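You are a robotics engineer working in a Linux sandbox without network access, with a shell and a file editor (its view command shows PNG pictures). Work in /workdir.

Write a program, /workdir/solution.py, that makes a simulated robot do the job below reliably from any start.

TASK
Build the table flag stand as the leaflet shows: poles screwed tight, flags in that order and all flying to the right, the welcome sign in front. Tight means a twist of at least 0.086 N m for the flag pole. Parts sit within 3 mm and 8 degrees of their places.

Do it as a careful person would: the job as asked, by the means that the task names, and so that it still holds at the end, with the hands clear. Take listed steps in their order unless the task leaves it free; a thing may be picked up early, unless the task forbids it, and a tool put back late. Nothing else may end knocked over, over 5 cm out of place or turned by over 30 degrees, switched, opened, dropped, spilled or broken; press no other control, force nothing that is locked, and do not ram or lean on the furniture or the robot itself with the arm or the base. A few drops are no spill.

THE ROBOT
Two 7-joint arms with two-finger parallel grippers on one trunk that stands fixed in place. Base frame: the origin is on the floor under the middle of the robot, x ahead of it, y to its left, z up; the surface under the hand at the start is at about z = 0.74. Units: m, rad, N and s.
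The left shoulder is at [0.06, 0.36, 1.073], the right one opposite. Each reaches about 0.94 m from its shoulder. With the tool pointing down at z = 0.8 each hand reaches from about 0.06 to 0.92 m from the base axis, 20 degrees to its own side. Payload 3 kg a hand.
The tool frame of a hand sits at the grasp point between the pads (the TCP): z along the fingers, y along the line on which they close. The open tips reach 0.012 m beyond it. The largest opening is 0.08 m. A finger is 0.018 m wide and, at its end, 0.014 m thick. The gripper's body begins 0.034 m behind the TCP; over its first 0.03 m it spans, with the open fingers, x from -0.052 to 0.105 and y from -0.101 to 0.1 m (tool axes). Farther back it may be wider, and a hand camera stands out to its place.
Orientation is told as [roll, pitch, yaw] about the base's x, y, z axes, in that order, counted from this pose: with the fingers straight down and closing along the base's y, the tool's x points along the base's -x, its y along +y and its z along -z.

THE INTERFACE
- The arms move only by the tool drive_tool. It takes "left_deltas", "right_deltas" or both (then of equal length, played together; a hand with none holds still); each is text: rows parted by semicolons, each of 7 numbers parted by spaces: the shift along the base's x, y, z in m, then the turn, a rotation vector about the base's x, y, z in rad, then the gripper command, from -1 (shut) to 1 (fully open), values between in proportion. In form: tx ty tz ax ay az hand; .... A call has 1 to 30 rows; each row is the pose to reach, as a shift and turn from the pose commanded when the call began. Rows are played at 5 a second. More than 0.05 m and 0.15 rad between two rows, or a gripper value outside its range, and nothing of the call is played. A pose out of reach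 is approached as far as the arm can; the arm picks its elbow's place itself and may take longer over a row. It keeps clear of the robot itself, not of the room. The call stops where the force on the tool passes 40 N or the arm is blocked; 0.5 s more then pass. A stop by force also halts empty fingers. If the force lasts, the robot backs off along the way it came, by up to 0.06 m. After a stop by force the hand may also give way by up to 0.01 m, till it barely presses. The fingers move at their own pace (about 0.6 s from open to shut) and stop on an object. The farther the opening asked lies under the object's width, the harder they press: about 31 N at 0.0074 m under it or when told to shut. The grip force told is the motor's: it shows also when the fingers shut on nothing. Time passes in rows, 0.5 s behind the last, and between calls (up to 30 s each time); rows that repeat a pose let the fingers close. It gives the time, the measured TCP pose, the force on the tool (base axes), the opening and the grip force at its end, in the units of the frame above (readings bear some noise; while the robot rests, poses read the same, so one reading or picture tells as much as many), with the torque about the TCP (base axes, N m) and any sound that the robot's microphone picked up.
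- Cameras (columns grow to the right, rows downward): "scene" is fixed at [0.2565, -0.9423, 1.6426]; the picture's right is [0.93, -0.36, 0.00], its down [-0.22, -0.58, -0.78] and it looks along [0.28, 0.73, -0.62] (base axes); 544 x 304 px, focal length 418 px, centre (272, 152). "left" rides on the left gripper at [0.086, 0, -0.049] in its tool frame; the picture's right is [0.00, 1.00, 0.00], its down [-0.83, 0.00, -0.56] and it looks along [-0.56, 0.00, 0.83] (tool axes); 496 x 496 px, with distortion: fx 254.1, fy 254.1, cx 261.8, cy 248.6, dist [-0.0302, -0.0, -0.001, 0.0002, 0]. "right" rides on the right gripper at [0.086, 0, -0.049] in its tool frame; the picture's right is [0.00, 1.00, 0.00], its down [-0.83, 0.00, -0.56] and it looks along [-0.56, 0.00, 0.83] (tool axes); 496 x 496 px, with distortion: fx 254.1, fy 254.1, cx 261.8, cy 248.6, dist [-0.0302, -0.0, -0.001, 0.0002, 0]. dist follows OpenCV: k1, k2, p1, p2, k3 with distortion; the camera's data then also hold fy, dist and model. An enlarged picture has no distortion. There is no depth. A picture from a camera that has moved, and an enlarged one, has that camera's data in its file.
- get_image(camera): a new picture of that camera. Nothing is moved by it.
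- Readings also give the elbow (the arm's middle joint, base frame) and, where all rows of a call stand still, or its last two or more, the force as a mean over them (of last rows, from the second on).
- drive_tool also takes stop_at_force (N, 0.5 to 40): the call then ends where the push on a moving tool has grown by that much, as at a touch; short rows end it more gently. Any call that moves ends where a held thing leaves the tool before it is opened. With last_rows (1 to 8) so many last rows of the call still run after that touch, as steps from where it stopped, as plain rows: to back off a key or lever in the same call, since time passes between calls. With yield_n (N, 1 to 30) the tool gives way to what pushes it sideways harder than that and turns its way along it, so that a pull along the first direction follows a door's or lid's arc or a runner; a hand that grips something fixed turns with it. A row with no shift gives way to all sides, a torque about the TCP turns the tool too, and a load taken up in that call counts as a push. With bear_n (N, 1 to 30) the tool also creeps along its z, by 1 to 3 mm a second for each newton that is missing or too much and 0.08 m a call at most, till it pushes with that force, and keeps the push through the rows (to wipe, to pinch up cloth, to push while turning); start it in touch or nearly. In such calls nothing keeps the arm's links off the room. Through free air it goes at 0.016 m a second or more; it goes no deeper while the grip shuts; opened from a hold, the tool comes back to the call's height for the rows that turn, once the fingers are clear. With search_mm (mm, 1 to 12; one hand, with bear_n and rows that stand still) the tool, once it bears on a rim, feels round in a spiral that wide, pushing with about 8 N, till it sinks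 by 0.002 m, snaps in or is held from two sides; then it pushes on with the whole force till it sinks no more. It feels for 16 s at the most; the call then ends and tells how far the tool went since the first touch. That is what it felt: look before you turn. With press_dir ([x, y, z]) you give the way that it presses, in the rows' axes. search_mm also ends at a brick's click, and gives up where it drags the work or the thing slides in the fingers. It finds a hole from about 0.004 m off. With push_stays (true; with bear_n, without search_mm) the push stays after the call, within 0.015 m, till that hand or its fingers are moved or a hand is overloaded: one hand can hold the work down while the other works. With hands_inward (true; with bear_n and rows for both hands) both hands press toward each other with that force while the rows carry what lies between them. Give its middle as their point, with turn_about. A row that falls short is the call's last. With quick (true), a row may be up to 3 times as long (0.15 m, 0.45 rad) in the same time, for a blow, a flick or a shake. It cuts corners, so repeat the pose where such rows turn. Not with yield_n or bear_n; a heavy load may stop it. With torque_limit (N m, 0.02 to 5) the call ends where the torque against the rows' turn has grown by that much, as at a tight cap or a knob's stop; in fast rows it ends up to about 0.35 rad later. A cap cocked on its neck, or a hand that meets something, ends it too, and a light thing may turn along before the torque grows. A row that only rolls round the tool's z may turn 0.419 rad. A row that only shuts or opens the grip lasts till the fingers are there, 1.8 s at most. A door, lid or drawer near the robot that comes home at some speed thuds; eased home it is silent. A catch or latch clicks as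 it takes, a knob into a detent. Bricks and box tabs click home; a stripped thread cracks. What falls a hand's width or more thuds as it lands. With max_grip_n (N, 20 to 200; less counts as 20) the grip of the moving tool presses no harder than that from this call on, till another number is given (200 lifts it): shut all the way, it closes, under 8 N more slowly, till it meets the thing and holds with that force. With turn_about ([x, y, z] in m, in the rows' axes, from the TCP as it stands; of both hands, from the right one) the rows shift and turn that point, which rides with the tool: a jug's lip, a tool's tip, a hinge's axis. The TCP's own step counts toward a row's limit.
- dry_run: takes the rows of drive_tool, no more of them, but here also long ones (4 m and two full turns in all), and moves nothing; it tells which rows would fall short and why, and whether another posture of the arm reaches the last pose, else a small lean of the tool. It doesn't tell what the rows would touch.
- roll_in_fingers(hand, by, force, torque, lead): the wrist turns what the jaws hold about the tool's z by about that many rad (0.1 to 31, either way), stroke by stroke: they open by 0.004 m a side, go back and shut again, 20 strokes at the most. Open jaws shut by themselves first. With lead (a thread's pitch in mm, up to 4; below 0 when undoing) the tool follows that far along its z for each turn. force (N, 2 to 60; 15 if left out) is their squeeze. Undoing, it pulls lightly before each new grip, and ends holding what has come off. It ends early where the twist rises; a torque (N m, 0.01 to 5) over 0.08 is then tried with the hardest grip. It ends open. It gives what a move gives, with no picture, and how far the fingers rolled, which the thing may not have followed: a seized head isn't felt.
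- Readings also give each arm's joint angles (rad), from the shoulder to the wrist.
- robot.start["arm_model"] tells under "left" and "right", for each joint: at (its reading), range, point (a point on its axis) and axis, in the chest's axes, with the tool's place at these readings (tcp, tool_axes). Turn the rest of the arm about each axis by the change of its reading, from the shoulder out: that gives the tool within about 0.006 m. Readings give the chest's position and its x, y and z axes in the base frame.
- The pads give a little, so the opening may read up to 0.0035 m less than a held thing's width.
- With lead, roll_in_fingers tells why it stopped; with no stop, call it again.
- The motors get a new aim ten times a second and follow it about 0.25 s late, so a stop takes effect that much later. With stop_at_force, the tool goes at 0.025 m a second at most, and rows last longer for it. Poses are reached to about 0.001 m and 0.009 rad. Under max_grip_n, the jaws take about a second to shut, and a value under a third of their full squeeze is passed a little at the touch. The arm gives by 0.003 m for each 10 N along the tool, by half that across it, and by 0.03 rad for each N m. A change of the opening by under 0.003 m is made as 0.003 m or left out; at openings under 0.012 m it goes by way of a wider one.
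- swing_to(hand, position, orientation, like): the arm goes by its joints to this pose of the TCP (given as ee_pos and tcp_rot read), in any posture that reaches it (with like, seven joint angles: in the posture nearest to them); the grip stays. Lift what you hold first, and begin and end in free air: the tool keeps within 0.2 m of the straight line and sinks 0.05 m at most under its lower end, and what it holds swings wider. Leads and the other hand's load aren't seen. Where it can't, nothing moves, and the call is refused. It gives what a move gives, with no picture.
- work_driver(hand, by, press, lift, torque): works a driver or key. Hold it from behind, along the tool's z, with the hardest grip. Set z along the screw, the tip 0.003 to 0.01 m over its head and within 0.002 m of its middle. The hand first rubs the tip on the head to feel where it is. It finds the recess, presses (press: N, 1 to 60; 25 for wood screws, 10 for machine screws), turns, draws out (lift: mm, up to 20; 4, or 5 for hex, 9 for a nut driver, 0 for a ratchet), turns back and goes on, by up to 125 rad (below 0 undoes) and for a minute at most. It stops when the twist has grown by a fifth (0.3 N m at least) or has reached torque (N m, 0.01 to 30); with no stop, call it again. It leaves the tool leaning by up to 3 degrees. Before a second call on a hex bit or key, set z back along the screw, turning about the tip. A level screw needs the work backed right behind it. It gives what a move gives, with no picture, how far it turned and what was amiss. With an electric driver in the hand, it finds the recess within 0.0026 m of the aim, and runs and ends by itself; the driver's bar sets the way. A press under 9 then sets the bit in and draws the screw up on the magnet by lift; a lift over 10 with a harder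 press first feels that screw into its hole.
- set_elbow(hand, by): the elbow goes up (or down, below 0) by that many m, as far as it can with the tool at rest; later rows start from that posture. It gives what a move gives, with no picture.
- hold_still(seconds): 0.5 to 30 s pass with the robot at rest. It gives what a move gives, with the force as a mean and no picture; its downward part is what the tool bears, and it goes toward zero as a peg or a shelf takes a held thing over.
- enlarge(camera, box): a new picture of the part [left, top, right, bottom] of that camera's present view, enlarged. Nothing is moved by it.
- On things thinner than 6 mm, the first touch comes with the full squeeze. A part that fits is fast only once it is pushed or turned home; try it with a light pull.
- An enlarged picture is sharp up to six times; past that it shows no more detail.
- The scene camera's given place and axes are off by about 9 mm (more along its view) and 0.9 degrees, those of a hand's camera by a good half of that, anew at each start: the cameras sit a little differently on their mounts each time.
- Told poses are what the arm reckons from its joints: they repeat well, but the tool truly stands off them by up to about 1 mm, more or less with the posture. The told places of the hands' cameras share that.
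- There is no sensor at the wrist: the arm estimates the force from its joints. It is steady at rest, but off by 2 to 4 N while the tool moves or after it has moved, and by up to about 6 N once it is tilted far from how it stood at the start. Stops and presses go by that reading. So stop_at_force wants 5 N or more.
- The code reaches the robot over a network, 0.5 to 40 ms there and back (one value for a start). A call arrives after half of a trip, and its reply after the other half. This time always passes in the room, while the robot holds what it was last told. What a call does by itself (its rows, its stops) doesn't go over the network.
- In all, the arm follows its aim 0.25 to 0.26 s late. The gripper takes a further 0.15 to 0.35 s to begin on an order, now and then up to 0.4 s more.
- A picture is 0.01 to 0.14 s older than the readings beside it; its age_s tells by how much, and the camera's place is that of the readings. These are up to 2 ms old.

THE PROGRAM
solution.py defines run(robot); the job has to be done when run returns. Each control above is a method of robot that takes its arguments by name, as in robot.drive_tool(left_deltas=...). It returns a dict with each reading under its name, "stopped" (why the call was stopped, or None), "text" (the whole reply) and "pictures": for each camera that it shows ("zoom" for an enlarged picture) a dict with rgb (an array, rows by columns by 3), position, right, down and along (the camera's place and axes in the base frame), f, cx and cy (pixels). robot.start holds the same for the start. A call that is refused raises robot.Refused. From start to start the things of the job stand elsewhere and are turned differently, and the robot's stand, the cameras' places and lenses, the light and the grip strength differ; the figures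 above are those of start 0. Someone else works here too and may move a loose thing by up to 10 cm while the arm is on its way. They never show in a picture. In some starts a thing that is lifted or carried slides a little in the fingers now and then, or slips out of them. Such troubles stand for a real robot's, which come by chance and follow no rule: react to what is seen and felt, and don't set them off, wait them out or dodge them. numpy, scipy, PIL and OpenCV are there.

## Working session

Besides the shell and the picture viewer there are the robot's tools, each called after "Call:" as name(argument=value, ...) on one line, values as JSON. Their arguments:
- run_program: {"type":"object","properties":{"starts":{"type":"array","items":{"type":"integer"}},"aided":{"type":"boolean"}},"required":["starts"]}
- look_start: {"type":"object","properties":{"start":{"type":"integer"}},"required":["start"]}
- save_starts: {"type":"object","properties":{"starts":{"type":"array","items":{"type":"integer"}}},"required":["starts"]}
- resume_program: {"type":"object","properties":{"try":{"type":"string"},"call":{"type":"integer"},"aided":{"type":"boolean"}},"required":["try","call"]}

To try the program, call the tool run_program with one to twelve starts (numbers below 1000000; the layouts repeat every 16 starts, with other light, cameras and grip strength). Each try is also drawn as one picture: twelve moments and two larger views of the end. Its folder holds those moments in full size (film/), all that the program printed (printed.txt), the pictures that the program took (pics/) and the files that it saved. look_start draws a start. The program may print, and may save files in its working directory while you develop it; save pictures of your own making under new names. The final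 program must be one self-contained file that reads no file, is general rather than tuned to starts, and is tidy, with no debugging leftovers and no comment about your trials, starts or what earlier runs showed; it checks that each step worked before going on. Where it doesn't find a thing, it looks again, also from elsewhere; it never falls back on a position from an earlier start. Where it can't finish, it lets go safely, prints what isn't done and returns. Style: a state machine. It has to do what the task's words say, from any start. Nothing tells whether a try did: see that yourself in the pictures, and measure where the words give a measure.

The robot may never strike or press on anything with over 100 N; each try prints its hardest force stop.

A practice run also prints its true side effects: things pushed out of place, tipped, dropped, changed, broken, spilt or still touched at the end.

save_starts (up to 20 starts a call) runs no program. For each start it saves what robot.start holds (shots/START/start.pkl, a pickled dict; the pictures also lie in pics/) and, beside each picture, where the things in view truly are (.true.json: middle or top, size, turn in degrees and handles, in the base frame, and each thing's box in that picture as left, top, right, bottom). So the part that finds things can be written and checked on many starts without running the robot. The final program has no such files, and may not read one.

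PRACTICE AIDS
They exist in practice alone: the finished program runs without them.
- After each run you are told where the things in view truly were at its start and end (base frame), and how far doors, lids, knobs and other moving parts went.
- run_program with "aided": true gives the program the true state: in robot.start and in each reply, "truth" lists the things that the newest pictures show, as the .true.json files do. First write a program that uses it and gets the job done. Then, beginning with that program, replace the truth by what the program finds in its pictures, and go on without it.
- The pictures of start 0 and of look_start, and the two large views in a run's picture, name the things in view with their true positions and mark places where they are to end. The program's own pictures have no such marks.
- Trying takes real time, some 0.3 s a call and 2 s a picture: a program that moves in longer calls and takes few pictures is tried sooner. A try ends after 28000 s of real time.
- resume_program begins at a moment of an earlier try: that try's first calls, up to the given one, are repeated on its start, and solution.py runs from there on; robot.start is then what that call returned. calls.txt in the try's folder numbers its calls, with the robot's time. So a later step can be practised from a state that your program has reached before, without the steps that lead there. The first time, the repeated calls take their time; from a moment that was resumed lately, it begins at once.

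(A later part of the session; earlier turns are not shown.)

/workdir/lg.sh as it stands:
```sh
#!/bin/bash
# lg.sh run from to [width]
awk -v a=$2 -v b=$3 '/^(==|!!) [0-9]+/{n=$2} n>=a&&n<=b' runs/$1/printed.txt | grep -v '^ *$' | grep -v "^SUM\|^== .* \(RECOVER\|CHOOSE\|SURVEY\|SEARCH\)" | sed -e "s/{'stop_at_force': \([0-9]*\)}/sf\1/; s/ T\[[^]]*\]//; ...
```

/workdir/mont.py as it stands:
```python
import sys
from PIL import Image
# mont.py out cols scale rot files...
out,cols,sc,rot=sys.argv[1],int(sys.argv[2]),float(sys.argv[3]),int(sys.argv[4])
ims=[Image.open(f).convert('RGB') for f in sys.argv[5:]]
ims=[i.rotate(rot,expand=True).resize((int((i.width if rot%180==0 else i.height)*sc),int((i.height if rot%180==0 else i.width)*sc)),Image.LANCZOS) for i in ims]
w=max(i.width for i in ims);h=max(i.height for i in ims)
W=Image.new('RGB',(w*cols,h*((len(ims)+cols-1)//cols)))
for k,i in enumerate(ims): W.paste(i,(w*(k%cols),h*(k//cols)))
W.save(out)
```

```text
                                                                                                                                                                                                                                                                                                                                                                                                                                                                                                                                                                                                                                                                                                                                                                                                                                                                                                                                                                                                                                                                                                                                                                                                                                                                                                                                                                                                                                                                              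                                                                                                                                                                                                                                                                                                        
SUM 1722 11 w3567 181!PUT_DOWN finial: slip; 297!TIGHTEN pole: the left arm did not arrive (it fell short); 614!SWING flag: a flag is not where it was expected; 759!SWING flag: no arm can swing a flag round; 840!SWING flag: no arm can swing a flag round; 920!SWING flag: no arm can swing a flag round; 1000!SWING flag: no arm can swing a flag round; 1080!SWING flag: no arm can swing a flag round; 1160!SWING flag: no arm can swing a flag round; 1240!SWING flag: no arm can swing a flag round; 1320!SWING flag: no arm can swing a flag round; 1400!SWING flag: no arm can swing a flag round; 1480!SWING flag: no arm can swing a flag round; 1560!SWING flag: no arm can swing a flag round; 1640!SWING flag: no arm can swing a flag round; 1720!SWING flag: no arm can swing a flag round

start 24: the program ran to its end; ended at 1619 s after 672 calls; force stops 0; side effects: none; picture: runs/044_start24/film.png
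truly, at the start (base frame, m): weighted flag base middle [0.565, 0.1, 0.764], turned -90.0 degrees; rosette middle [0.699, 0.16, 0.744], turned -140.0 degrees; table flag middle [0.821, -0.168, 0.784], turned -92.0 degrees; ball finial middle [0.361, 0.008, 0.755], turned -153.0 degrees; rosette middle [0.476, -0.011, 0.744], turned -75.0 degrees; table flag middle [0.781, -0.167, 0.784], turned -92.0 degrees; ball finial middle [0.709, 0.071, 0.755], turned 173.0 degrees; rosette middle [0.756, -0.002, 0.744], turned -84.0 degrees; table flag middle [0.741, -0.165, 0.784], turned -92.0 degrees; ball finial middle [0.475, -0.06, 0.755], turned 43.0 degrees; rosette middle [0.68, -0.047, 0.744], turned -122.0 degrees; table flag middle [0.701, -0.164, 0.784], turned -92.0 degrees; ball finial middle [0.629, -0.272, 0.755], turned -147.0 degrees; welcome sign middle [0.656, -0.168, 0.764], turned -92.0 degrees; flag pole middle [0.562, 0.473, 0.839], turned 50.0 degrees; flag pole middle [0.616, 0.429, 0.839], turned 50.0 degrees
truly, at the end (base frame, m): weighted flag base middle [0.565, 0.102, 0.764], turned -90.0 degrees; rosette middle [0.573, 0.252, 0.774], turned -158.0 degrees; table flag middle [0.573, 0.212, 0.921], turned -89.0 degrees; ball finial middle [0.574, 0.052, 0.967], turned -124.0 degrees; rosette middle [0.574, 0.052, 0.774], turned -51.0 degrees; table flag middle [0.572, 0.112, 0.921], turned -90.0 degrees; ball finial middle [0.573, 0.151, 0.967], turned -92.0 degrees; rosette middle [0.573, 0.152, 0.774], turned -39.0 degrees; table flag middle [0.574, 0.012, 0.921], turned -89.0 degrees; ball finial middle [0.573, 0.251, 0.967], turned 14.0 degrees; rosette middle [0.574, -0.048, 0.774], turned -128.0 degrees; table flag middle [0.574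, -0.088, 0.921], turned -89.0 degrees; ball finial middle [0.574, -0.048, 0.967], turned -115.0 degrees; welcome sign middle [0.535, 0.102, 0.778], turned -90.0 degrees; flag pole middle [0.573, 0.052, 0.871], turned 38.0 degrees; flag pole middle [0.573, 0.152, 0.871], turned -39.0 degrees
                                                                                                                                                                                                                                                                                                                                                                                                                                                                                                                                                                                                                                                                                                                                                                                                                                                                                                                                                                                                                                                                                                                                                                                                                                                                                                                                                                                                                                                                                                                                                                                                                                                                                                                                                                                                                                                                                                                                                                                                                                                                                                                                                                                           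                                                                                                                                                                                                                                                                                                                                                                              
SUM 672 17 w2069 433 MEND

start 26: the program ran to its end; ended at 1915 s after 784 calls; force stops 0; side effects: none; picture: runs/044_start26/film.png
truly, at the start (base frame, m): weighted flag base middle [0.423, -0.127, 0.764], turned 101.0 degrees; rosette middle [0.825, 0.021, 0.744], turned 102.0 degrees; table flag middle [0.812, -0.249, 0.784], turned -92.0 degrees; ball finial middle [0.623, -0.383, 0.755], turned -107.0 degrees; rosette middle [0.731, 0.425, 0.744], turned -57.0 degrees; table flag middle [0.772, -0.248, 0.784], turned -92.0 degrees; ball finial middle [0.898, -0.116, 0.755], turned 120.0 degrees; rosette middle [0.588, 0.215, 0.744], turned 47.0 degrees; table flag middle [0.732, -0.246, 0.784], turned -92.0 degrees; ball finial middle [0.669, -0.407, 0.755], turned 31.0 degrees; rosette middle [0.717, -0.028, 0.744], turned -71.0 degrees; table flag middle [0.692, -0.244, 0.784], turned -92.0 degrees; ball finial middle [0.527, -0.504, 0.755], turned -1.0 degrees; welcome sign middle [0.647, -0.248, 0.764], turned -92.0 degrees; flag pole middle [0.738, 0.272, 0.839], turned 81.0 degrees; flag pole middle [0.807, 0.261, 0.839], turned 81.0 degrees
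truly, at the end (base frame, m): weighted flag base middle [0.422, -0.126, 0.764], turned 101.0 degrees; rosette middle [0.443, -0.275, 0.774], turned -52.0 degrees; table flag middle [0.436, -0.236, 0.921], turned 101.0 degrees; ball finial middle [0.623, -0.383, 0.755], turned -107.0 degrees; rosette middle [0.425, -0.176, 0.774], turned -137.0 degrees; table flag middle [0.417, -0.138, 0.921], turned 100.0 degrees; ball finial middle [0.591, 0.001, 0.755], turned 16.0 degrees; rosette middle [0.405, -0.078, 0.774], turned -33.0 degrees; table flag middle [0.397, -0.04, 0.921], turned 102.0 degrees; ball finial middle [0.405, -0.078, 0.967], turned 160.0 degrees; rosette middle [0.384, 0.019, 0.774], turned -76.0 degrees; table flag middle [0.378, 0.058, 0.921], turned 101.0 degrees; welcome sign middle [0.647, -0.248, 0.764], turned -92.0 degrees; flag pole middle [0.385, 0.019, 0.871], turned 32.0 degrees; flag pole middle [0.443, -0.275, 0.871], turned 3.0 degrees; flag pole middle [0.405, -0.079, 0.871], turned -42.0 degrees
                                                                                                                                                                                                                                                                                                                                                                                                                                                                                                                                                                                                                                                                                                                                                                                                                                                                                                                                                                                                                                                                                                                                                                                                                                                                                                                                                                                                       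                                                                                                                                                                                                                                                                                                                                                                                                                                                                                                                                                                                                                                                                                                                                                                                                                                                                                                                                                                                                                      
SUM 784 13 w2492 323 MEND; 377 MEND; 601 MEND; 642 MEND; 653 MEND; 664 MEND; 675 MEND; 686 MEND; 697 MEND; 712 MEND; 725 MEND; 736 MEND; 748 MEND; 759 MEND; 770 MEND

start 28: the program ran to its end; ended at 1864 s after 823 calls; force stops 0; side effects: none; picture: runs/044_start28/film.png
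truly, at the start (base frame, m): weighted flag base middle [0.491, 0.196, 0.764], turned 67.0 degrees; rosette middle [0.521, 0.441, 0.744], turned 65.0 degrees; table flag middle [0.819, -0.099, 0.784], turned -89.0 degrees; ball finial middle [0.681, 0.286, 0.755], turned -149.0 degrees; rosette middle [0.658, 0.112, 0.744], turned 22.0 degrees; table flag middle [0.779, -0.099, 0.784], turned -89.0 degrees; ball finial middle [0.489, -0.102, 0.755], turned 175.0 degrees; rosette middle [0.462, -0.051, 0.744], turned 81.0 degrees; table flag middle [0.739, -0.099, 0.784], turned -89.0 degrees; ball finial middle [0.761, 0.073, 0.755], turned 139.0 degrees; rosette middle [0.734, 0.28, 0.744], turned -85.0 degrees; table flag middle [0.699, -0.1, 0.784], turned -89.0 degrees; ball finial middle [0.503, -0.168, 0.755], turned -25.0 degrees; welcome sign middle [0.654, -0.106, 0.764], turned -89.0 degrees; flag pole middle [0.684, 0.479, 0.839], turned 87.0 degrees; flag pole middle [0.754, 0.476, 0.839], turned 87.0 degrees
truly, at the end (base frame, m): weighted flag base middle [0.49, 0.195, 0.764], turned 67.0 degrees; rosette middle [0.424, 0.059, 0.774], turned 57.0 degrees; table flag middle [0.439, 0.097, 0.921], turned 67.0 degrees; ball finial middle [0.463, 0.152, 0.967], turned -157.0 degrees; rosette middle [0.503, 0.243, 0.774], turned -2.0 degrees; table flag middle [0.479, 0.188, 0.921], turned 66.0 degrees; ball finial middle [0.502, 0.244, 0.967], turned 154.0 degrees; rosette middle [0.542, 0.336, 0.774], turned 118.0 degrees; table flag middle [0.517, 0.281, 0.921], turned 67.0 degrees; ball finial middle [0.424, 0.06, 0.967], turned 130.0 degrees; rosette middle [0.463, 0.151, 0.774], turned -174.0 degrees; table flag middle [0.556, 0.373, 0.921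], turned 68.0 degrees; ball finial middle [0.542, 0.336, 0.967], turned -3.0 degrees; welcome sign middle [0.517, 0.184, 0.778], turned 67.0 degrees; flag pole middle [0.541, 0.336, 0.871], turned 78.0 degrees; flag pole middle [0.424, 0.06, 0.871], turned 31.0 degrees
                                                                                                                                                                                                                                                                                                                                                                                                                                                                                                                                                                                                                                                                                                                                                                                                                                                                                                                                                                                                                                                                                                                                                                                                                                                                                                                                                                                                                                                                                                                                                                                                                                                                                                                                                                                                                                                                                                                                                                                                                                                                                                                                                                                                                 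                                                                                                                                                     
SUM 823 17 w2331 136!FIT rosette: slip; 440 MEND; 479!TAKE flag: the fingers met something on their way down; 735 MEND; 735!MEND sign: no arm can take hold of the sign; 780!CHECK flag: a flag is not where it was expected

start 30: the program ran to its end; ended at 2139 s after 1061 calls; force stops 8, the hardest at 40 N; side effects: none; picture: runs/044_start30/film.png
truly, at the start (base frame, m): weighted flag base middle [0.517, 0.092, 0.764], turned -21.0 degrees; rosette middle [0.518, 0.276, 0.744], turned 73.0 degrees; table flag middle [0.773, -0.125, 0.784], turned -91.0 degrees; ball finial middle [0.592, -0.24, 0.755], turned 111.0 degrees; rosette middle [0.711, 0.282, 0.744], turned 53.0 degrees; table flag middle [0.733, -0.125, 0.784], turned -91.0 degrees; ball finial middle [0.752, -0.002, 0.755], turned 6.0 degrees; rosette middle [0.639, 0.281, 0.744], turned 38.0 degrees; table flag middle [0.693, -0.124, 0.784], turned -91.0 degrees; ball finial middle [0.741, 0.083, 0.755], turned -93.0 degrees; rosette middle [0.802, 0.161, 0.744], turned 115.0 degrees; table flag middle [0.653, -0.124, 0.784], turned -91.0 degrees; ball finial middle [0.544, -0.121, 0.755], turned -33.0 degrees; welcome sign middle [0.608, -0.129, 0.764], turned -91.0 degrees; flag pole middle [0.625, 0.472, 0.839], turned 100.0 degrees; flag pole middle [0.694, 0.484, 0.839], turned 100.0 degrees
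truly, at the end (base frame, m): weighted flag base middle [0.515, 0.093, 0.764], turned -21.0 degrees; rosette middle [0.658, 0.046, 0.774], turned 136.0 degrees; table flag middle [0.773, -0.125, 0.784], turned -91.0 degrees; ball finial middle [0.592, -0.24, 0.755], turned 111.0 degrees; rosette middle [0.471, 0.119, 0.774], turned -180.0 degrees; table flag middle [0.733, -0.125, 0.784], turned -91.0 degrees; ball finial middle [0.5, -0.031, 0.755], turned 5.0 degrees; rosette middle [0.565, 0.083, 0.774], turned -88.0 degrees; table flag middle [0.693, -0.124, 0.784], turned -91.0 degrees; ball finial middle [0.411, -0.001, 0.755], turned -47.0 degrees; rosette middle [0.379, 0.156, 0.774], turned 55.0 degrees; table flag middle [0.653, -0.124, 0.784], turned -91.0 degrees; ball finial middle [0.544, -0.121, 0.755], turned -33.0 degrees; welcome sign middle [0.608, -0.129, 0.764], turned -91.0 degrees; flag pole middle [0.658, 0.046, 0.871], turned 13.0 degrees; flag pole middle [0.565, 0.083, 0.871], turned 87.0 degrees
                                                                                                                                                                                                                                                                                                                                                                                                                                                                                                                                                                                                                                                                                                                                                                                                                                                                                                                                                                                                                                                                                                                                                                                                                                                                                                                                                                                                            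                                                                                                                                                                                      
SUM 1061 7 w2503 84!TAKE rosette: a rosette is not where it was expected; 137!FIT rosette: slip; 230!FIT rosette: slip; 293 MEND; 541!TIGHTEN pole: the tightening stroke was cut short (stopped in ro; 581!TIGHTEN pole: there is no room to tighten a pole; 617!TIGHTEN pole: there is no room to tighten a pole; 653!TIGHTEN pole: there is no room to tighten a pole; 700!TIGHTEN pole: the tightening stroke was cut short (stopped in ro; 740!TIGHTEN pole: there is no room to tighten a pole; 786!TIGHTEN pole: the tightening stroke was cut short (stopped in ro; 834!TIGHTEN pole: the tightening stroke was cut short (stopped in ro; 881!TIGHTEN pole: the tightening stroke was cut short (stopped in ro; 927!TIGHTEN pole: the tightening stroke was cut short (stopped in ro; 973!TIGHTEN pole: the tightening stroke was cut short (stopped in ro; 1019!TIGHTEN pole: the tightening stroke was cut short (stopped in ro; 1059!TIGHTEN pole: there is no room to tighten a pole
```

```bash
cd /workdir; for s in 17 18 20 21 22 24 26 28; do echo "$s: $(grep '^check' runs/044_start$s/printed.txt | awk '{printf "%s%s %s/%s, ", substr($2,1,2),$3,$4,$5}' | sed 's/\/0.0//g' | cut -c1-400)"; done; ./lg.sh 044_start21 565 600 | cut -c1-120; python mont.py v/a.png 4 0.6 0 $(ls runs/044_start21/fit_58[0-3]_*.jpg runs/044_start21/fit_59[2-3]_*.jpg runs/044_start26/fit_64[12]_*.jpg runs/044_start17/fit_524*.jpg runs/044_start18/fit_569*.jpg runs/044_start18/fit_651*.jpg runs/044_start22/fit_840*.jpg| head -8)
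```

```text
17: ro3 0.0, ro2 -0.2, ro1 0.1, ro0 -0.3, po3 0.7, po2 0.1, po1 0.2, po0 -0.4, fl3 0.5/-0.1, fl2 -1.3/-0.5, fl1 0.8/-0.6, fl0 0.1/0.2, fi3 -1.6, fi2 -0.3, fi1 0.9, fi0 0.6, si4 3.1/-0.0, si4 -2.0/0.1, fl3 -2.7/0.3, fl2 -0.7/-0.0, fl1 0.9/-0.1, fl0 -0.8/0.8, 
18: ro3 -0.2, ro2 0.5, ro1 -0.2, ro0 0.1, po3 0.5, po2 0.5, po1 0.2, po0 0.1, fl3 0.1/-0.0, fl2 0.7/0.3, fl1 -0.1/-0.5, fl0 0.0/-0.4, fi3 2.6, fi3 -0.2, fi2 0.7, fi1 1.0, fi0 1.2, si4 -2.9/-0.1, fl3 2.1/-0.9, fl3 5.3/-0.1, fl2 0.2/0.1, fl1 1.8/-0.3, fl0 0.8/0.6, fl3 1.3/-0.2, 
20: ro3 -0.0, ro2 -0.8, ro1 -0.6, ro0 -1.0, po3 1.2, po2 -0.2, po1 0.5, po0 0.2, fl3 -0.2/8.1, fl3 -0.4/0.1, fl2 -0.0/-0.5, fl1 -0.8/-0.0, fl0 -0.5/0.2, fi3 2.9, fi3 0.6, fi2 2.1, fi2 1.6, fi1 1.2, fi0 2.0, si4 -0.7/0.1, fl3 -1.6/1.5, fl2 1.5/-0.5, fl1 -1.3/-0.2, fl0 -2.5/1.1, 
21: ro3 0.4, ro2 0.4, ro1 -0.2, ro0 0.9, po3 0.6, po2 -0.2, po1 0.5, po0 0.5, fl3 -1.7/0.1, fl2 0.0/0.1, fl1 0.7/0.5, fl0 0.8/0.2, fi3 2.3, fi3 2.5, fi3 2.5, fi3 2.7, fi3 2.7, fi3 2.7, fi3 2.9, fi3 2.9, fi3 3.0, fi3 2.8, fi3 2.6, fi3 2.3, fi3 2.1, 
22: ro3 0.3, ro2 -0.1, ro1 -0.3, ro0 0.3, po3 1.8, po2 -0.1, po1 1.4, po0 0.4, fl3 0.3/0.4, fl2 -0.8/-0.1, fl1 1.5/0.4, fl0 0.7/-0.2, fi3 -0.7, fi2 1.6, fi1 1.2, fi0 1.4, si4 1.0, fl3 -2.5/0.9, fl2 -3.0/0.5, fl1 1.5/0.7, fl0 -1.5/0.9, 
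24: ro3 -0.6, ro2 0.6, ro1 -0.6, ro0 -0.2, po3 0.4, po2 0.9, po1 -0.8, po0 0.2, fl3 -0.4/-0.4, fl2 0.3/-0.2, fl1 -0.1/-8.4, fl1 -1.4/0.7, fl0 -0.1/0.1, fi3 1.7, fi2 0.7, fi1 -0.0, fi0 2.0, si4 -2.8/0.1, fl3 1.8/0.9, fl2 -0.5/0.8, fl1 -1.4/0.9, fl0 1.4/1.0, 
26: ro3 -0.3, ro2 -0.6, ro1 -0.6, ro0 0.2, po3 1.4, po2 1.0, po1 2.1, po1 -2.3, po0 3.0, po0 -2.5, fl3 0.5/0.4, fl2 0.7/-0.1, fl1 -1.6/0.4, fl0 -3.5/0.2, fi3 3.1, fi3 -0.3, fi2 2.8, fi2 2.9, fi2 2.5, fi2 2.6, fi2 2.9, fi2 2.7, fi2 3.0, fi2 3.1, fi2 2.8, fi2 2.9, fi2 2.7, fi2 2.6, fi2 2.5, 
28: ro3 0.5, ro2 0.7, ro1 0.8, ro0 0.8, po3 -0.1, po2 0.5, po1 1.3, po0 0.8, fl3 -0.6/-4.4, fl3 -0.9/0.5, fl2 0.6/0.4, fl1 0.7/0.5, fl0 0.4/-0.3, fi3 1.2, fi2 1.4, fi1 1.8, fi0 2.0, si4 4.7/-0.0, si4 -2.0/-0.1, fl3 0.6/1.3, fl2 1.1/0.6, fl1 -0.6/-1.1, fl0 -1.1/0.1, 
== 568 FIT t1423 w1798
  fit_573_107 q1.00 d[ 0.04 -0.02 -0.08] r[-1.  3.  0.]
  fit_573_108 q0.83 d[-2.04  1.58  0.  ] r[ -0.   0. -12.]
  fit_573_109 q1.00 d[-0.11 -1.69 -0.  ] r[-0.  0.  0.]
  #577 drive r n8 sf7 p[511.1, 57.2, 980.0] F[-2.8, 1.7, 1.5] op14.6 g44  
  #578 drive r n10 {'bear_n': 20} p[511.8, 58.1, 973.8] F[-5.4, 0.1, 19.7] op14.8 g44  
== 581 CHECK t1444 w1829
  fit_582_110 q0.61 d[-0.68 -0.44  2.34] r[-0.  0. -0.]
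check finial 3 2.3 0.0
== 582 MEND t1444 w1830
  fit_584_111 q0.72 d[ 0.22 -0.85  1.08] r[-0.  0.  0.]
  #586 drive r n7 sf9 p[510.7, 55.6, 978.7] F[0.9, 0.8, 1.0] op31.8 g0  
  #589 drive r n10 {'bear_n': 20} p[511.0, 56.5, 977.7] F[-2.5, -1.7, 20.7] op14.5 g44  
== 592 CHECK t1460 w1850
  fit_593_112 q0.65 d[ 0.11 -0.84  2.54] r[-0.  0. -0.]
check finial 3 2.5 0.0
== 593 MEND t1460 w1851
  fit_595_113 q0.68 d[ 0.29 -0.2   0.6 ] r[-0.  0.  0.]
  #597 drive r n7 sf9 p[511.5, 56.6, 978.7] F[-0.1, 0.6, 1.3] op32.5 g0  
  #601 drive r n10 {'bear_n': 20} p[511.0, 56.9, 977.1] F[-2.7, -2.4, 20.5] op14.5 g44  
```

View /workdir/v/a.png

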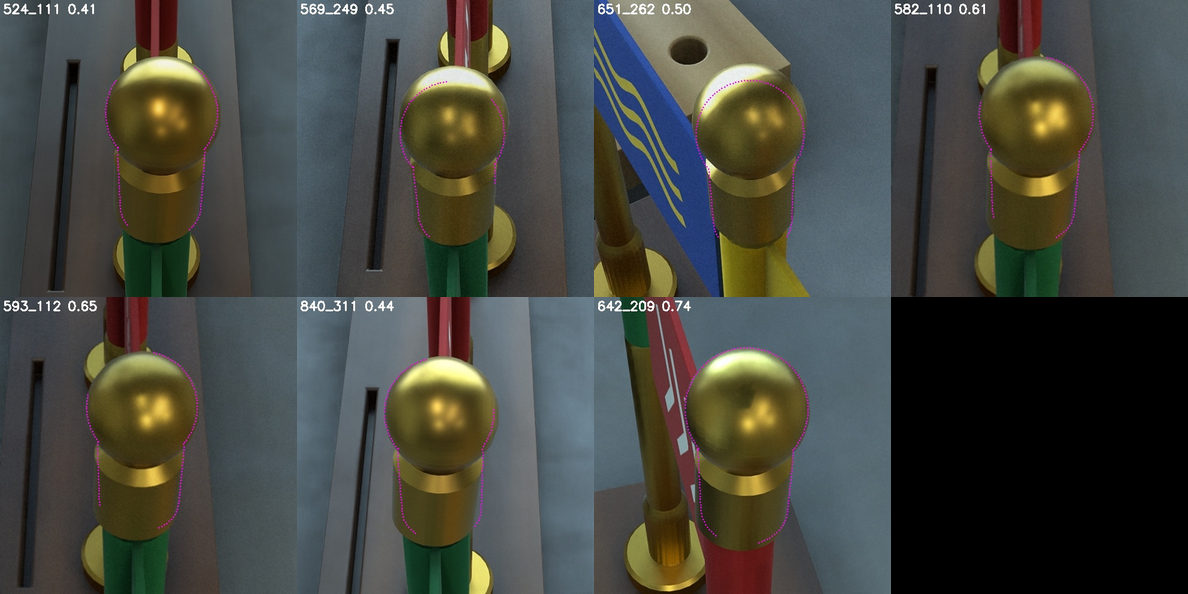

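```bash
cd /workdir; wc -l src/*.py; cat build.py; cat lg.sh; cat src/a_head.py src/b_shapes.py
```

```text
   102 src/a_head.py
    59 src/b_shapes.py
   241 src/c_vision.py
   223 src/d_survey.py
   213 src/e_arm.py
    79 src/f_room.py
   158 src/g_scene.py
   178 src/g_search.py
   467 src/h_plan.py
   527 src/j_work.py
   349 src/k_job.py
  2596 total
import glob,sys
# build.py [overlay files...] [runs/X/job_N.pkl ...]
s=''.join(open(f).read() for f in sorted(glob.glob('/workdir/src/*.py')))
R=[(int(f[:-4].split('_')[-1]),open(f,'rb').read()) for f in sys.argv[1:] if f.endswith('.pkl')]
for f in sys.argv[1:]:
    if not f.endswith('.pkl'): s+='\n\n'+open(f).read()
if R: s+='\nRESUME=%r\n'%R
open('/workdir/solution.py','w').write(s)
compile(s,'solution.py','exec'); print(len(s.splitlines()),'lines')
#!/bin/bash
# lg.sh run from to [width]
awk -v a=$2 -v b=$3 '/^(==|!!) [0-9]+/{n=$2} n>=a&&n<=b' runs/$1/printed.txt | grep -v '^ *$' | grep -v "^SUM\|^== .* \(RECOVER\|CHOOSE\|SURVEY\|SEARCH\)" | sed -e "s/{'stop_at_force': \([0-9]*\)}/sf\1/; s/ T\[[^]]*\]//; s/stopped in row \([0-9]*\) ([a-z]* hand): the/stop\1/; s/{'stops so far[^}]*}//" | cut -c1-${4:-170}
"""Builds the table flag stand that the leaflet shows.

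The program is a state machine (see Job at the end).  Everything is found with the
two hand cameras: a survey gives rough places, and every grasp and every fit is
measured again from close by, by laying a model's outline onto the pictures.
Lengths are in metres unless a name or a comment says mm.
"""
import collections
import enum
import functools
import itertools
import math

import cv2
import numpy as np
from scipy.optimize import least_squares
from scipy.spatial import ConvexHull, KDTree
from scipy.spatial.transform import Rotation

MM = 0.001
UP = np.array([0.0, 0.0, 1.0])
HANDS = ("left", "right")


# ------------------------------------------------------------------ geometry

def turn(vector):
    """The rotation matrix of a rotation vector."""
    return cv2.Rodrigues(np.asarray(vector, float))[0]


def turn_of(matrix):
    """The rotation vector of a rotation matrix."""
    return Rotation.from_matrix(matrix).as_rotvec()


def yawed(yaw):
    return turn([0.0, 0.0, yaw])


def tool_frame(yaw=0.0, pitch=0.0, roll=0.0):
    """The tool's axes as columns; with no pitch and roll the fingers point down."""
    return Rotation.from_euler("xyz", [roll, pitch, yaw]).as_matrix() @ np.diag([-1.0, 1.0, -1.0])


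def wrap(angle):
    return (angle + math.pi) % (2 * math.pi) - math.pi


def unit(vector):
    return vector / np.linalg.norm(vector)


def flat_distance(a, b):
    return float(np.hypot(a[0] - b[0], a[1] - b[1]))


def at_height(point, z):
    return np.array([point[0], point[1], z], float)


class Pose:
    """A place and a set of axes."""

    def __init__(self, p, R=None):
        self.p = np.array(p, float)
        self.R = np.eye(3) if R is None else np.array(R, float)

    def __call__(self, points):
        return np.asarray(points, float) @ self.R.T + self.p

    def __matmul__(self, other):
        return Pose(self(other.p), self.R @ other.R)

    def inverse(self):
        return Pose(-self.R.T @ self.p, self.R.T)

    def shifted(self, shift):
        return Pose(self.p + shift, self.R)

    def raised(self, height):
        return self.shifted(height * UP)

    def nudged(self, x):
        """Shifted by x[:3] and turned by x[3:], both along its own axes."""
        return self @ Pose(x[:3], turn(x[3:]))

    @property
    def yaw(self):
        return math.atan2(-self.R[0, 1], self.R[1, 1])

    @property
    def lean(self):
        return math.acos(min(1.0, abs(self.R[2, 2])))


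ORIGIN = Pose([0, 0, 0])


def spun(pose, angle):
    """A pose turned about its own z."""
    return Pose(pose.p, pose.R @ yawed(angle))

# ------------------------------------------------------------------ the parts
# A shape is a list of convex pieces, each given by its corners.

def lathe(*rings, sides=36):
    """A round piece from (radius, height) pairs in mm."""
    a = np.linspace(0, 2 * math.pi, sides, endpoint=False)
    return MM * np.concatenate([np.c_[r * np.cos(a), r * np.sin(a), np.full(sides, z)] for r, z in rings])


def brick(x, y, z):
    """A box from its limits in mm."""
    return MM * np.array(list(itertools.product(x, y, z)), float)


TABLE = 0.74
TABLE_WIDTH = 1.25
ROSETTE_HEIGHT = 9 * MM
ROSETTE = [lathe((17, 0), (17, 7.5), (15.5, 9))]
BALL_HEIGHT = 22.8 * MM
FINIAL = [lathe((6.6, 0), (6.6, 14), (4.6, 16)),
          lathe(*[(8 * math.cos(a), 22.8 + 8 * math.sin(a)) for a in np.linspace(-1.5, 1.5, 17)])]
POLE_LENGTH = 185 * MM
SHOULDER_HEIGHT = 115 * MM
POLE = [lathe((8, 0), (8, 28), (6, 32)), lathe((5.9, 32), (5.9, 115)), lathe((2.8, 115), (2.8, 182.6), (1.7, 185))]
FLAG_HEIGHT = 56 * MM
FLAG = [lathe((5.65, 0), (5.65, 56)), brick((5, 85), (-0.7, 0.7), (0, 56))]
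SIGN_HEIGHT = 36 * MM
SIGN = [brick((-60, 60), (-1.5, 1.5), (0, 36))]
SIGN_IN_SLOT = [brick((-60, 60), (-1.5, 1.5), (10, 36))]
SIGN_EDGE = [brick((-60, 60), (-1.5, 1.5), (36,))]

# The base's frame lies on its top face: x to the right and y to the back, seen from the front.
BASE = [brick((-190, 190), (-45, 45), (-30, 0))]
BASE_TOP = TABLE + 30 * MM
STUD_HEIGHT = 19.2 * MM
STUD = [lathe((3, 0), (3, 17.4), (2, 19.2))]
STUD_PLACES = MM * np.array([[x, 8.0, 0.0] for x in (-150, -50, 50, 150)])
THREAD_TURN = 25.0      # in rad, from where a pole rests on its stud until it is down
SLOT_PLACE = MM * np.array([0.0, -31.0, 0.0])
SLOT_DEPTH = 10 * MM
SLOT = [brick((-61, 61), (-2.1, 2.1), (0,))]

BLOCK = [brick((-70, 70), (-70, 70), (-6, 24))]
BLOCK_TOP = TABLE + 30 * MM
BLOCK_FLOOR = TABLE + 6 * MM
BLOCK_HOLES = MM * np.array([[x, y, 0.0] for x in (-35, 35) for y in (-35, 35)])

# The rack's frame lies at the foot of its first flag, with x along the flags and y to the back.
RACK = [brick((-25, 115), (-68, 143), (-16, 0))]
RACK_TOP = TABLE + 16 * MM
PEG = [lathe((2.6, 0), (2.6, 25))]
SIGN_IN_RACK = MM * np.array([45.0, -45.0, -10.0])

# As the leaflet shows them, from left to right.
FLAG_ORDER = ("blue", "yellow", "red", "green")

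# Tints as (log red/green, log green/blue), counted from the grey of the table.
FLAG_TINTS = {"green": (-0.75, 0.48), "red": (1.08, 0.08), "yellow": (0.26, 1.42), "blue": (-0.33, -0.56)}
```

```bash
cd /workdir; cat src/c_vision.py
```

```text
# ------------------------------------------------------------------ pictures

CAMERA_TILT = math.atan2(0.562, 0.827)
MOUNT = Pose([0.086, 0.0, -0.049], np.array([[0, 1, 0],
                                             [-math.cos(CAMERA_TILT), 0, -math.sin(CAMERA_TILT)],
                                             [-math.sin(CAMERA_TILT), 0, math.cos(CAMERA_TILT)]]).T)


class Camera:
    """What has been learned about one hand's camera."""

    def __init__(self):
        self.mend = np.zeros(6)     # from its told pose to its true one
        self.lift = 0.0             # added to the arm's heights, so that the table is at TABLE
        self.grey = np.zeros(3)     # the tints that it gives to the table
        self.calibrated = False


class View:
    """One undistorted picture of a hand camera."""

    def __init__(self, picture, camera, opening=0.08):
        self.rgb = picture["rgb"]
        self.camera = camera
        self.opening = opening
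        self.carried = []           # the pieces of what the hand held
        self.f = picture["f"]
        self.centre = np.array([picture["cx"], picture["cy"]]) - 0.5
        axes = np.array([picture["right"], picture["down"], picture["along"]]).T
        self.told = Pose(picture["position"], Rotation.from_matrix(axes).as_matrix())
        self.size = self.rgb.shape[1], self.rgb.shape[0]

    @property
    def eye(self):
        return self.told.nudged(self.camera.mend).raised(self.camera.lift)

    @property
    def tool(self):
        return (self.told @ MOUNT.inverse()).raised(self.camera.lift)

    def project(self, points, eye=None):
        eye = eye or self.eye
        q = (np.asarray(points) - eye.p) @ eye.R
        return self.f * q[..., :2] / np.maximum(q[..., 2:], 0.005) + self.centre

    def ray(self, pixel):
        return self.eye.R @ np.r_[(np.asarray(pixel) - self.centre) / self.f, 1.0]

    def on_level(self, pixel, z):
        """Where the ray through a pixel meets the level z."""
        ray, origin = self.ray(pixel), self.eye.p
        return origin + ray * (z - origin[2]) / ray[2]

    def scale(self, point):
        """Pixels per metre at a point."""
        eye = self.eye
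        return self.f / max(0.02, (point - eye.p) @ eye.R[:, 2])

    def tints(self, blur=1.0):
        """Maps of log red/green, log green/blue and log brightness, counted from the table's."""
        logs = np.log(cv2.GaussianBlur(self.rgb.astype(np.float32), (0, 0), blur) + 8)
        grey = self.camera.grey.astype(np.float32)
        return logs[..., 0] - logs[..., 1] - grey[0], logs[..., 1] - logs[..., 2] - grey[1], logs[..., 1] - grey[2]

    def cover(self, pieces):
        """The mask of the pixels that convex pieces (in the base frame) cover."""
        mask = np.zeros(self.rgb.shape[:2], np.uint8)
        for piece in pieces:
            hull = cv2.convexHull(np.clip(self.project(piece), -2e4, 2e4).astype(np.float32))
            cv2.fillConvexPoly(mask, np.round(16 * hull).astype(np.int32), 1, shift=4)
        return mask

    def hand_pieces(self):
        """The fingers and the gripper's body, a little too large, in the base frame."""
        half = self.opening / 2 / MM
        pieces = [brick((-26, 26), (-105, 105), (-45, -33.5))]
        for side in (-1, 1):
            pieces.append(brick((-10.5, 10.5), side * (half + np.array([-1.5, 16])), (-13, 13.5)))
            pieces.append(np.r_[brick((-11, 11), side * (half + np.array([5, 18])), (-5,)),
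                                brick((-13, 13), side * (half + np.array([3, 30])), (-36, -24))])
        tool = self.tool
        return [tool(piece) for piece in pieces]


def ramp(value, low, high):
    return np.clip((value - low) / (high - low), 0, 1)


def brass(a, b, light):
    return np.minimum(b, 1.0)


def steel(a, b, light):
    return light - 1.5 * np.clip(b, -0.1, 0.4)


def likeness(tint):
    """A feature that is highest where the picture has this tint."""
    return lambda a, b, light: -np.minimum(np.hypot(a - tint[0], b - tint[1]), 0.8)


def outline(view, pieces, hidden, step=3.0):
    """Points along the visible outline of convex pieces: where they are in space, and their normals in the picture."""
    blocked = view.cover(pieces) | hidden
    points, normals = [], []
    for piece in pieces:
        pixels = view.project(piece)
        corners = cv2.convexHull(pixels.astype(np.float32), returnPoints=False)[:, 0]
        following = np.roll(corners, -1)
        edge = pixels[following] - pixels[corners]
        length = np.linalg.norm(edge, axis=1) + 1e-9
        way = np.r_[0, np.cumsum(length)]
        along = np.arange(step / 2, way[-1], max(step, way[-1] / 1500))
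        k = np.searchsorted(way, along) - 1
        share = ((along - way[k]) / length[k])[:, None]
        point = piece[corners[k]] * (1 - share) + piece[following[k]] * share
        normal = np.c_[edge[k, 1], -edge[k, 0]] / length[k, None]
        outside = np.round(view.project(point) + 2 * normal).astype(int)
        seen = np.all((outside > 4) & (outside < np.array(view.size) - 5), axis=1)
        seen[seen] = blocked[outside[seen, 1], outside[seen, 0]] == 0
        points.append(point[seen])
        normals.append(normal[seen])
    return np.concatenate(points), np.concatenate(normals)


def best_overlay(feature, pixels, normals, reach, stretch):
    """An outline's pixels, shifted by up to reach and stretched by up to that share, where they lie best on edges."""
    smooth = cv2.GaussianBlur(cv2.pyrDown(feature), (0, 0), 0.7)
    slope = np.dstack([cv2.Sobel(smooth, -1, 1, 0), cv2.Sobel(smooth, -1, 0, 1)]) / 16
    slope /= np.linalg.norm(slope, axis=2, keepdims=True) + 0.02
    rarity = 1 / (((normals @ normals[::4].T) ** 4).mean(1) + 0.05)    # so that the ends of a slim shape count, too
    inward = -normals * rarity[:, None] / rarity.sum()
    reach = max(1, round(reach / 2))
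    border = reach + 60
    slope = cv2.copyMakeBorder(slope, *[border] * 4, cv2.BORDER_CONSTANT)
    offsets = np.arange(-reach, reach + 1) / reach
    dislike = 0.03 * (offsets[:, None] ** 2 + offsets ** 2)
    spokes = pixels - pixels.mean(0)
    count = min(6, int(stretch * np.abs(spokes).max() / 3))
    tries = []
    for share in np.linspace(-1, 1, 2 * count + 1) * bool(count):
        stretched = pixels + share * min(stretch, 0.2) * spokes
        spots = np.round(stretched / 2).astype(int) + border
        low, high = spots.min(0), spots.max(0) + 1
        template = np.zeros((high[1] - low[1], high[0] - low[0], 2), np.float32)
        np.add.at(template, (spots[:, 1] - low[1], spots[:, 0] - low[0]), inward)
        window = slope[low[1] - reach:high[1] + reach, low[0] - reach:high[0] + reach]
        _, score, _, corner = cv2.minMaxLoc(cv2.matchTemplate(window, template, cv2.TM_CCORR) - dislike)
        tries.append((score - 0.02 * share ** 2, stretched + 2 * (np.array(corner) - reach)))
    return max(tries, key=lambda scored: scored[0])[1]


def nearest_edges(feature, pixels, normals, reach):
    """How far along each normal the feature falls off most steeply, and by how much."""
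    steps = np.arange(-reach - 1.5, reach + 1.6, 0.5)
    spots = (pixels[:, None] + normals[:, None] * steps[:, None]).astype(np.float32)
    profile = cv2.remap(feature, spots[..., 0], spots[..., 1], cv2.INTER_CUBIC, borderMode=cv2.BORDER_REPLICATE)
    fall = profile[:, :-4] - profile[:, 4:]
    k = fall[:, 1:-1].argmax(1) + 1
    before, peak, after = (fall[np.arange(len(k)), k + j] for j in (-1, 0, 1))
    return steps[k + 2] + 0.5 * np.clip(0.5 * (before - after) / np.minimum(before - 2 * peak + after, -1e-6), -1, 1), peak


def fit(views, shape, guess, feature, spread, reach, behind=(), pivot=ORIGIN):
    """Lays a shape's outline onto pictures.

    spread tells how far (mm, mrad) the pose may differ from the guess, along and about the axes of the pivot,
    a pose in the shape's frame; reach is how far off the guess may look; behind lists pieces that hide the shape.
    Returns the pose and the share of the outline that has an edge under it.
    """
    spread = np.maximum(np.array(spread, float), 1e-3)
    maps = [feature(*view.tints()).astype(np.float32) for view in views]
    eyes = [view.eye for view in views]
    masks = [cv2.dilate(view.cover(view.hand_pieces() + list(behind)), np.ones((7, 7), np.uint8)) for view in views]
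    anchor = guess @ pivot

    def posed(x):
        return anchor.nudged(x[:6] * spread * MM) @ pivot.inverse()

    def misfit(x, matches):
        pose = posed(x)
        gaps = [weight * (((view.project(pose(own), eye) - spots) * normals).sum(1) + x[6])
                for view, eye, own, normals, spots, weight in matches]
        return np.concatenate(gaps)

    x = np.zeros(7)
    for window in (None, 7, 4, 3, 3):
        pose, matches, hits = posed(x), [], []
        for view, eye, picture, mask in zip(views, eyes, maps, masks):
            points, normals = outline(view, [pose(piece) for piece in shape], mask)
            if len(points) < 12:
                continue
            pixels, scale = view.project(points), view.scale(points.mean(0))
            if window is None:
                depth = min(reach, MM * np.linalg.norm(spread[:3] * (view.eye.R[:, 2] @ anchor.R)))
                spots = best_overlay(picture, pixels, normals, reach * scale, depth * scale / view.f)
                weight = np.ones(len(pixels))
            else:
                grain = max(1.0, 0.18 * MM * scale)
                offset, strength = nearest_edges(picture, pixels, normals, round(window * grain))
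                spots = pixels + normals * offset[:, None]
                miss = (offset - x[6]) / grain
                weight = ramp(strength, 0.02, 0.10) / np.sqrt(1 + (miss / (0.35 * window)) ** 2)
                hits.extend((strength > 0.04) & (np.abs(miss) < 1.6))
            matches.append((view, eye, pose.inverse()(points), normals, spots, weight * min(1.0, 6 / math.sqrt(len(points)))))
        if len(matches) < len(views) / 2:
            return guess, 0.0
        x = least_squares(lambda y: np.r_[misfit(y, matches), y], x, max_nfev=8).x
    return posed(x), float(np.mean(hits))


def calibrate(camera, groups, shape, place, screens):
    """Finds a camera's true place on the hand from pictures of one standing part.

    The pictures of a group share the arm's posture, and so its small error.
    Returns whether the pictures agree with each other; the camera is changed only if they do.
    """
    middle = np.concatenate(shape).mean(0)
    sights = []
    for number, views in enumerate(groups):
        for view in views:
            pose, quality = fit([view], shape, Pose(place), brass, (30, 30, 10, 0, 0, 0), 25 * MM, screens)
            if quality > 0.7:
                sights.append((number, view, view.project(pose(middle)), view.scale(place) * MM))
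    if len(sights) < sum(map(len, groups)) - 1:
        return False

    def misses(x):
        errors = MM * x[9:].reshape(-1, 3)
        return np.concatenate([(view.project(place + middle + MM * x[6:9] + errors[number],
                                             view.told.nudged(MM * x[:6])) - pixel) / scale
                               for number, view, pixel, scale in sights])

    weights = np.r_[[1 / 8] * 3, [1 / 12] * 3, 1 / 30, 1 / 30, 1 / 5, [1 / 0.2] * (3 * len(groups))]
    x = least_squares(lambda y: np.r_[misses(y) / 0.07, y * weights], np.zeros(len(weights))).x
    camera.calibrated = np.abs(misses(x)).max() < 0.6
    if camera.calibrated:
        camera.mend, camera.lift = MM * x[:6], -MM * x[8]
    return camera.calibrated
```

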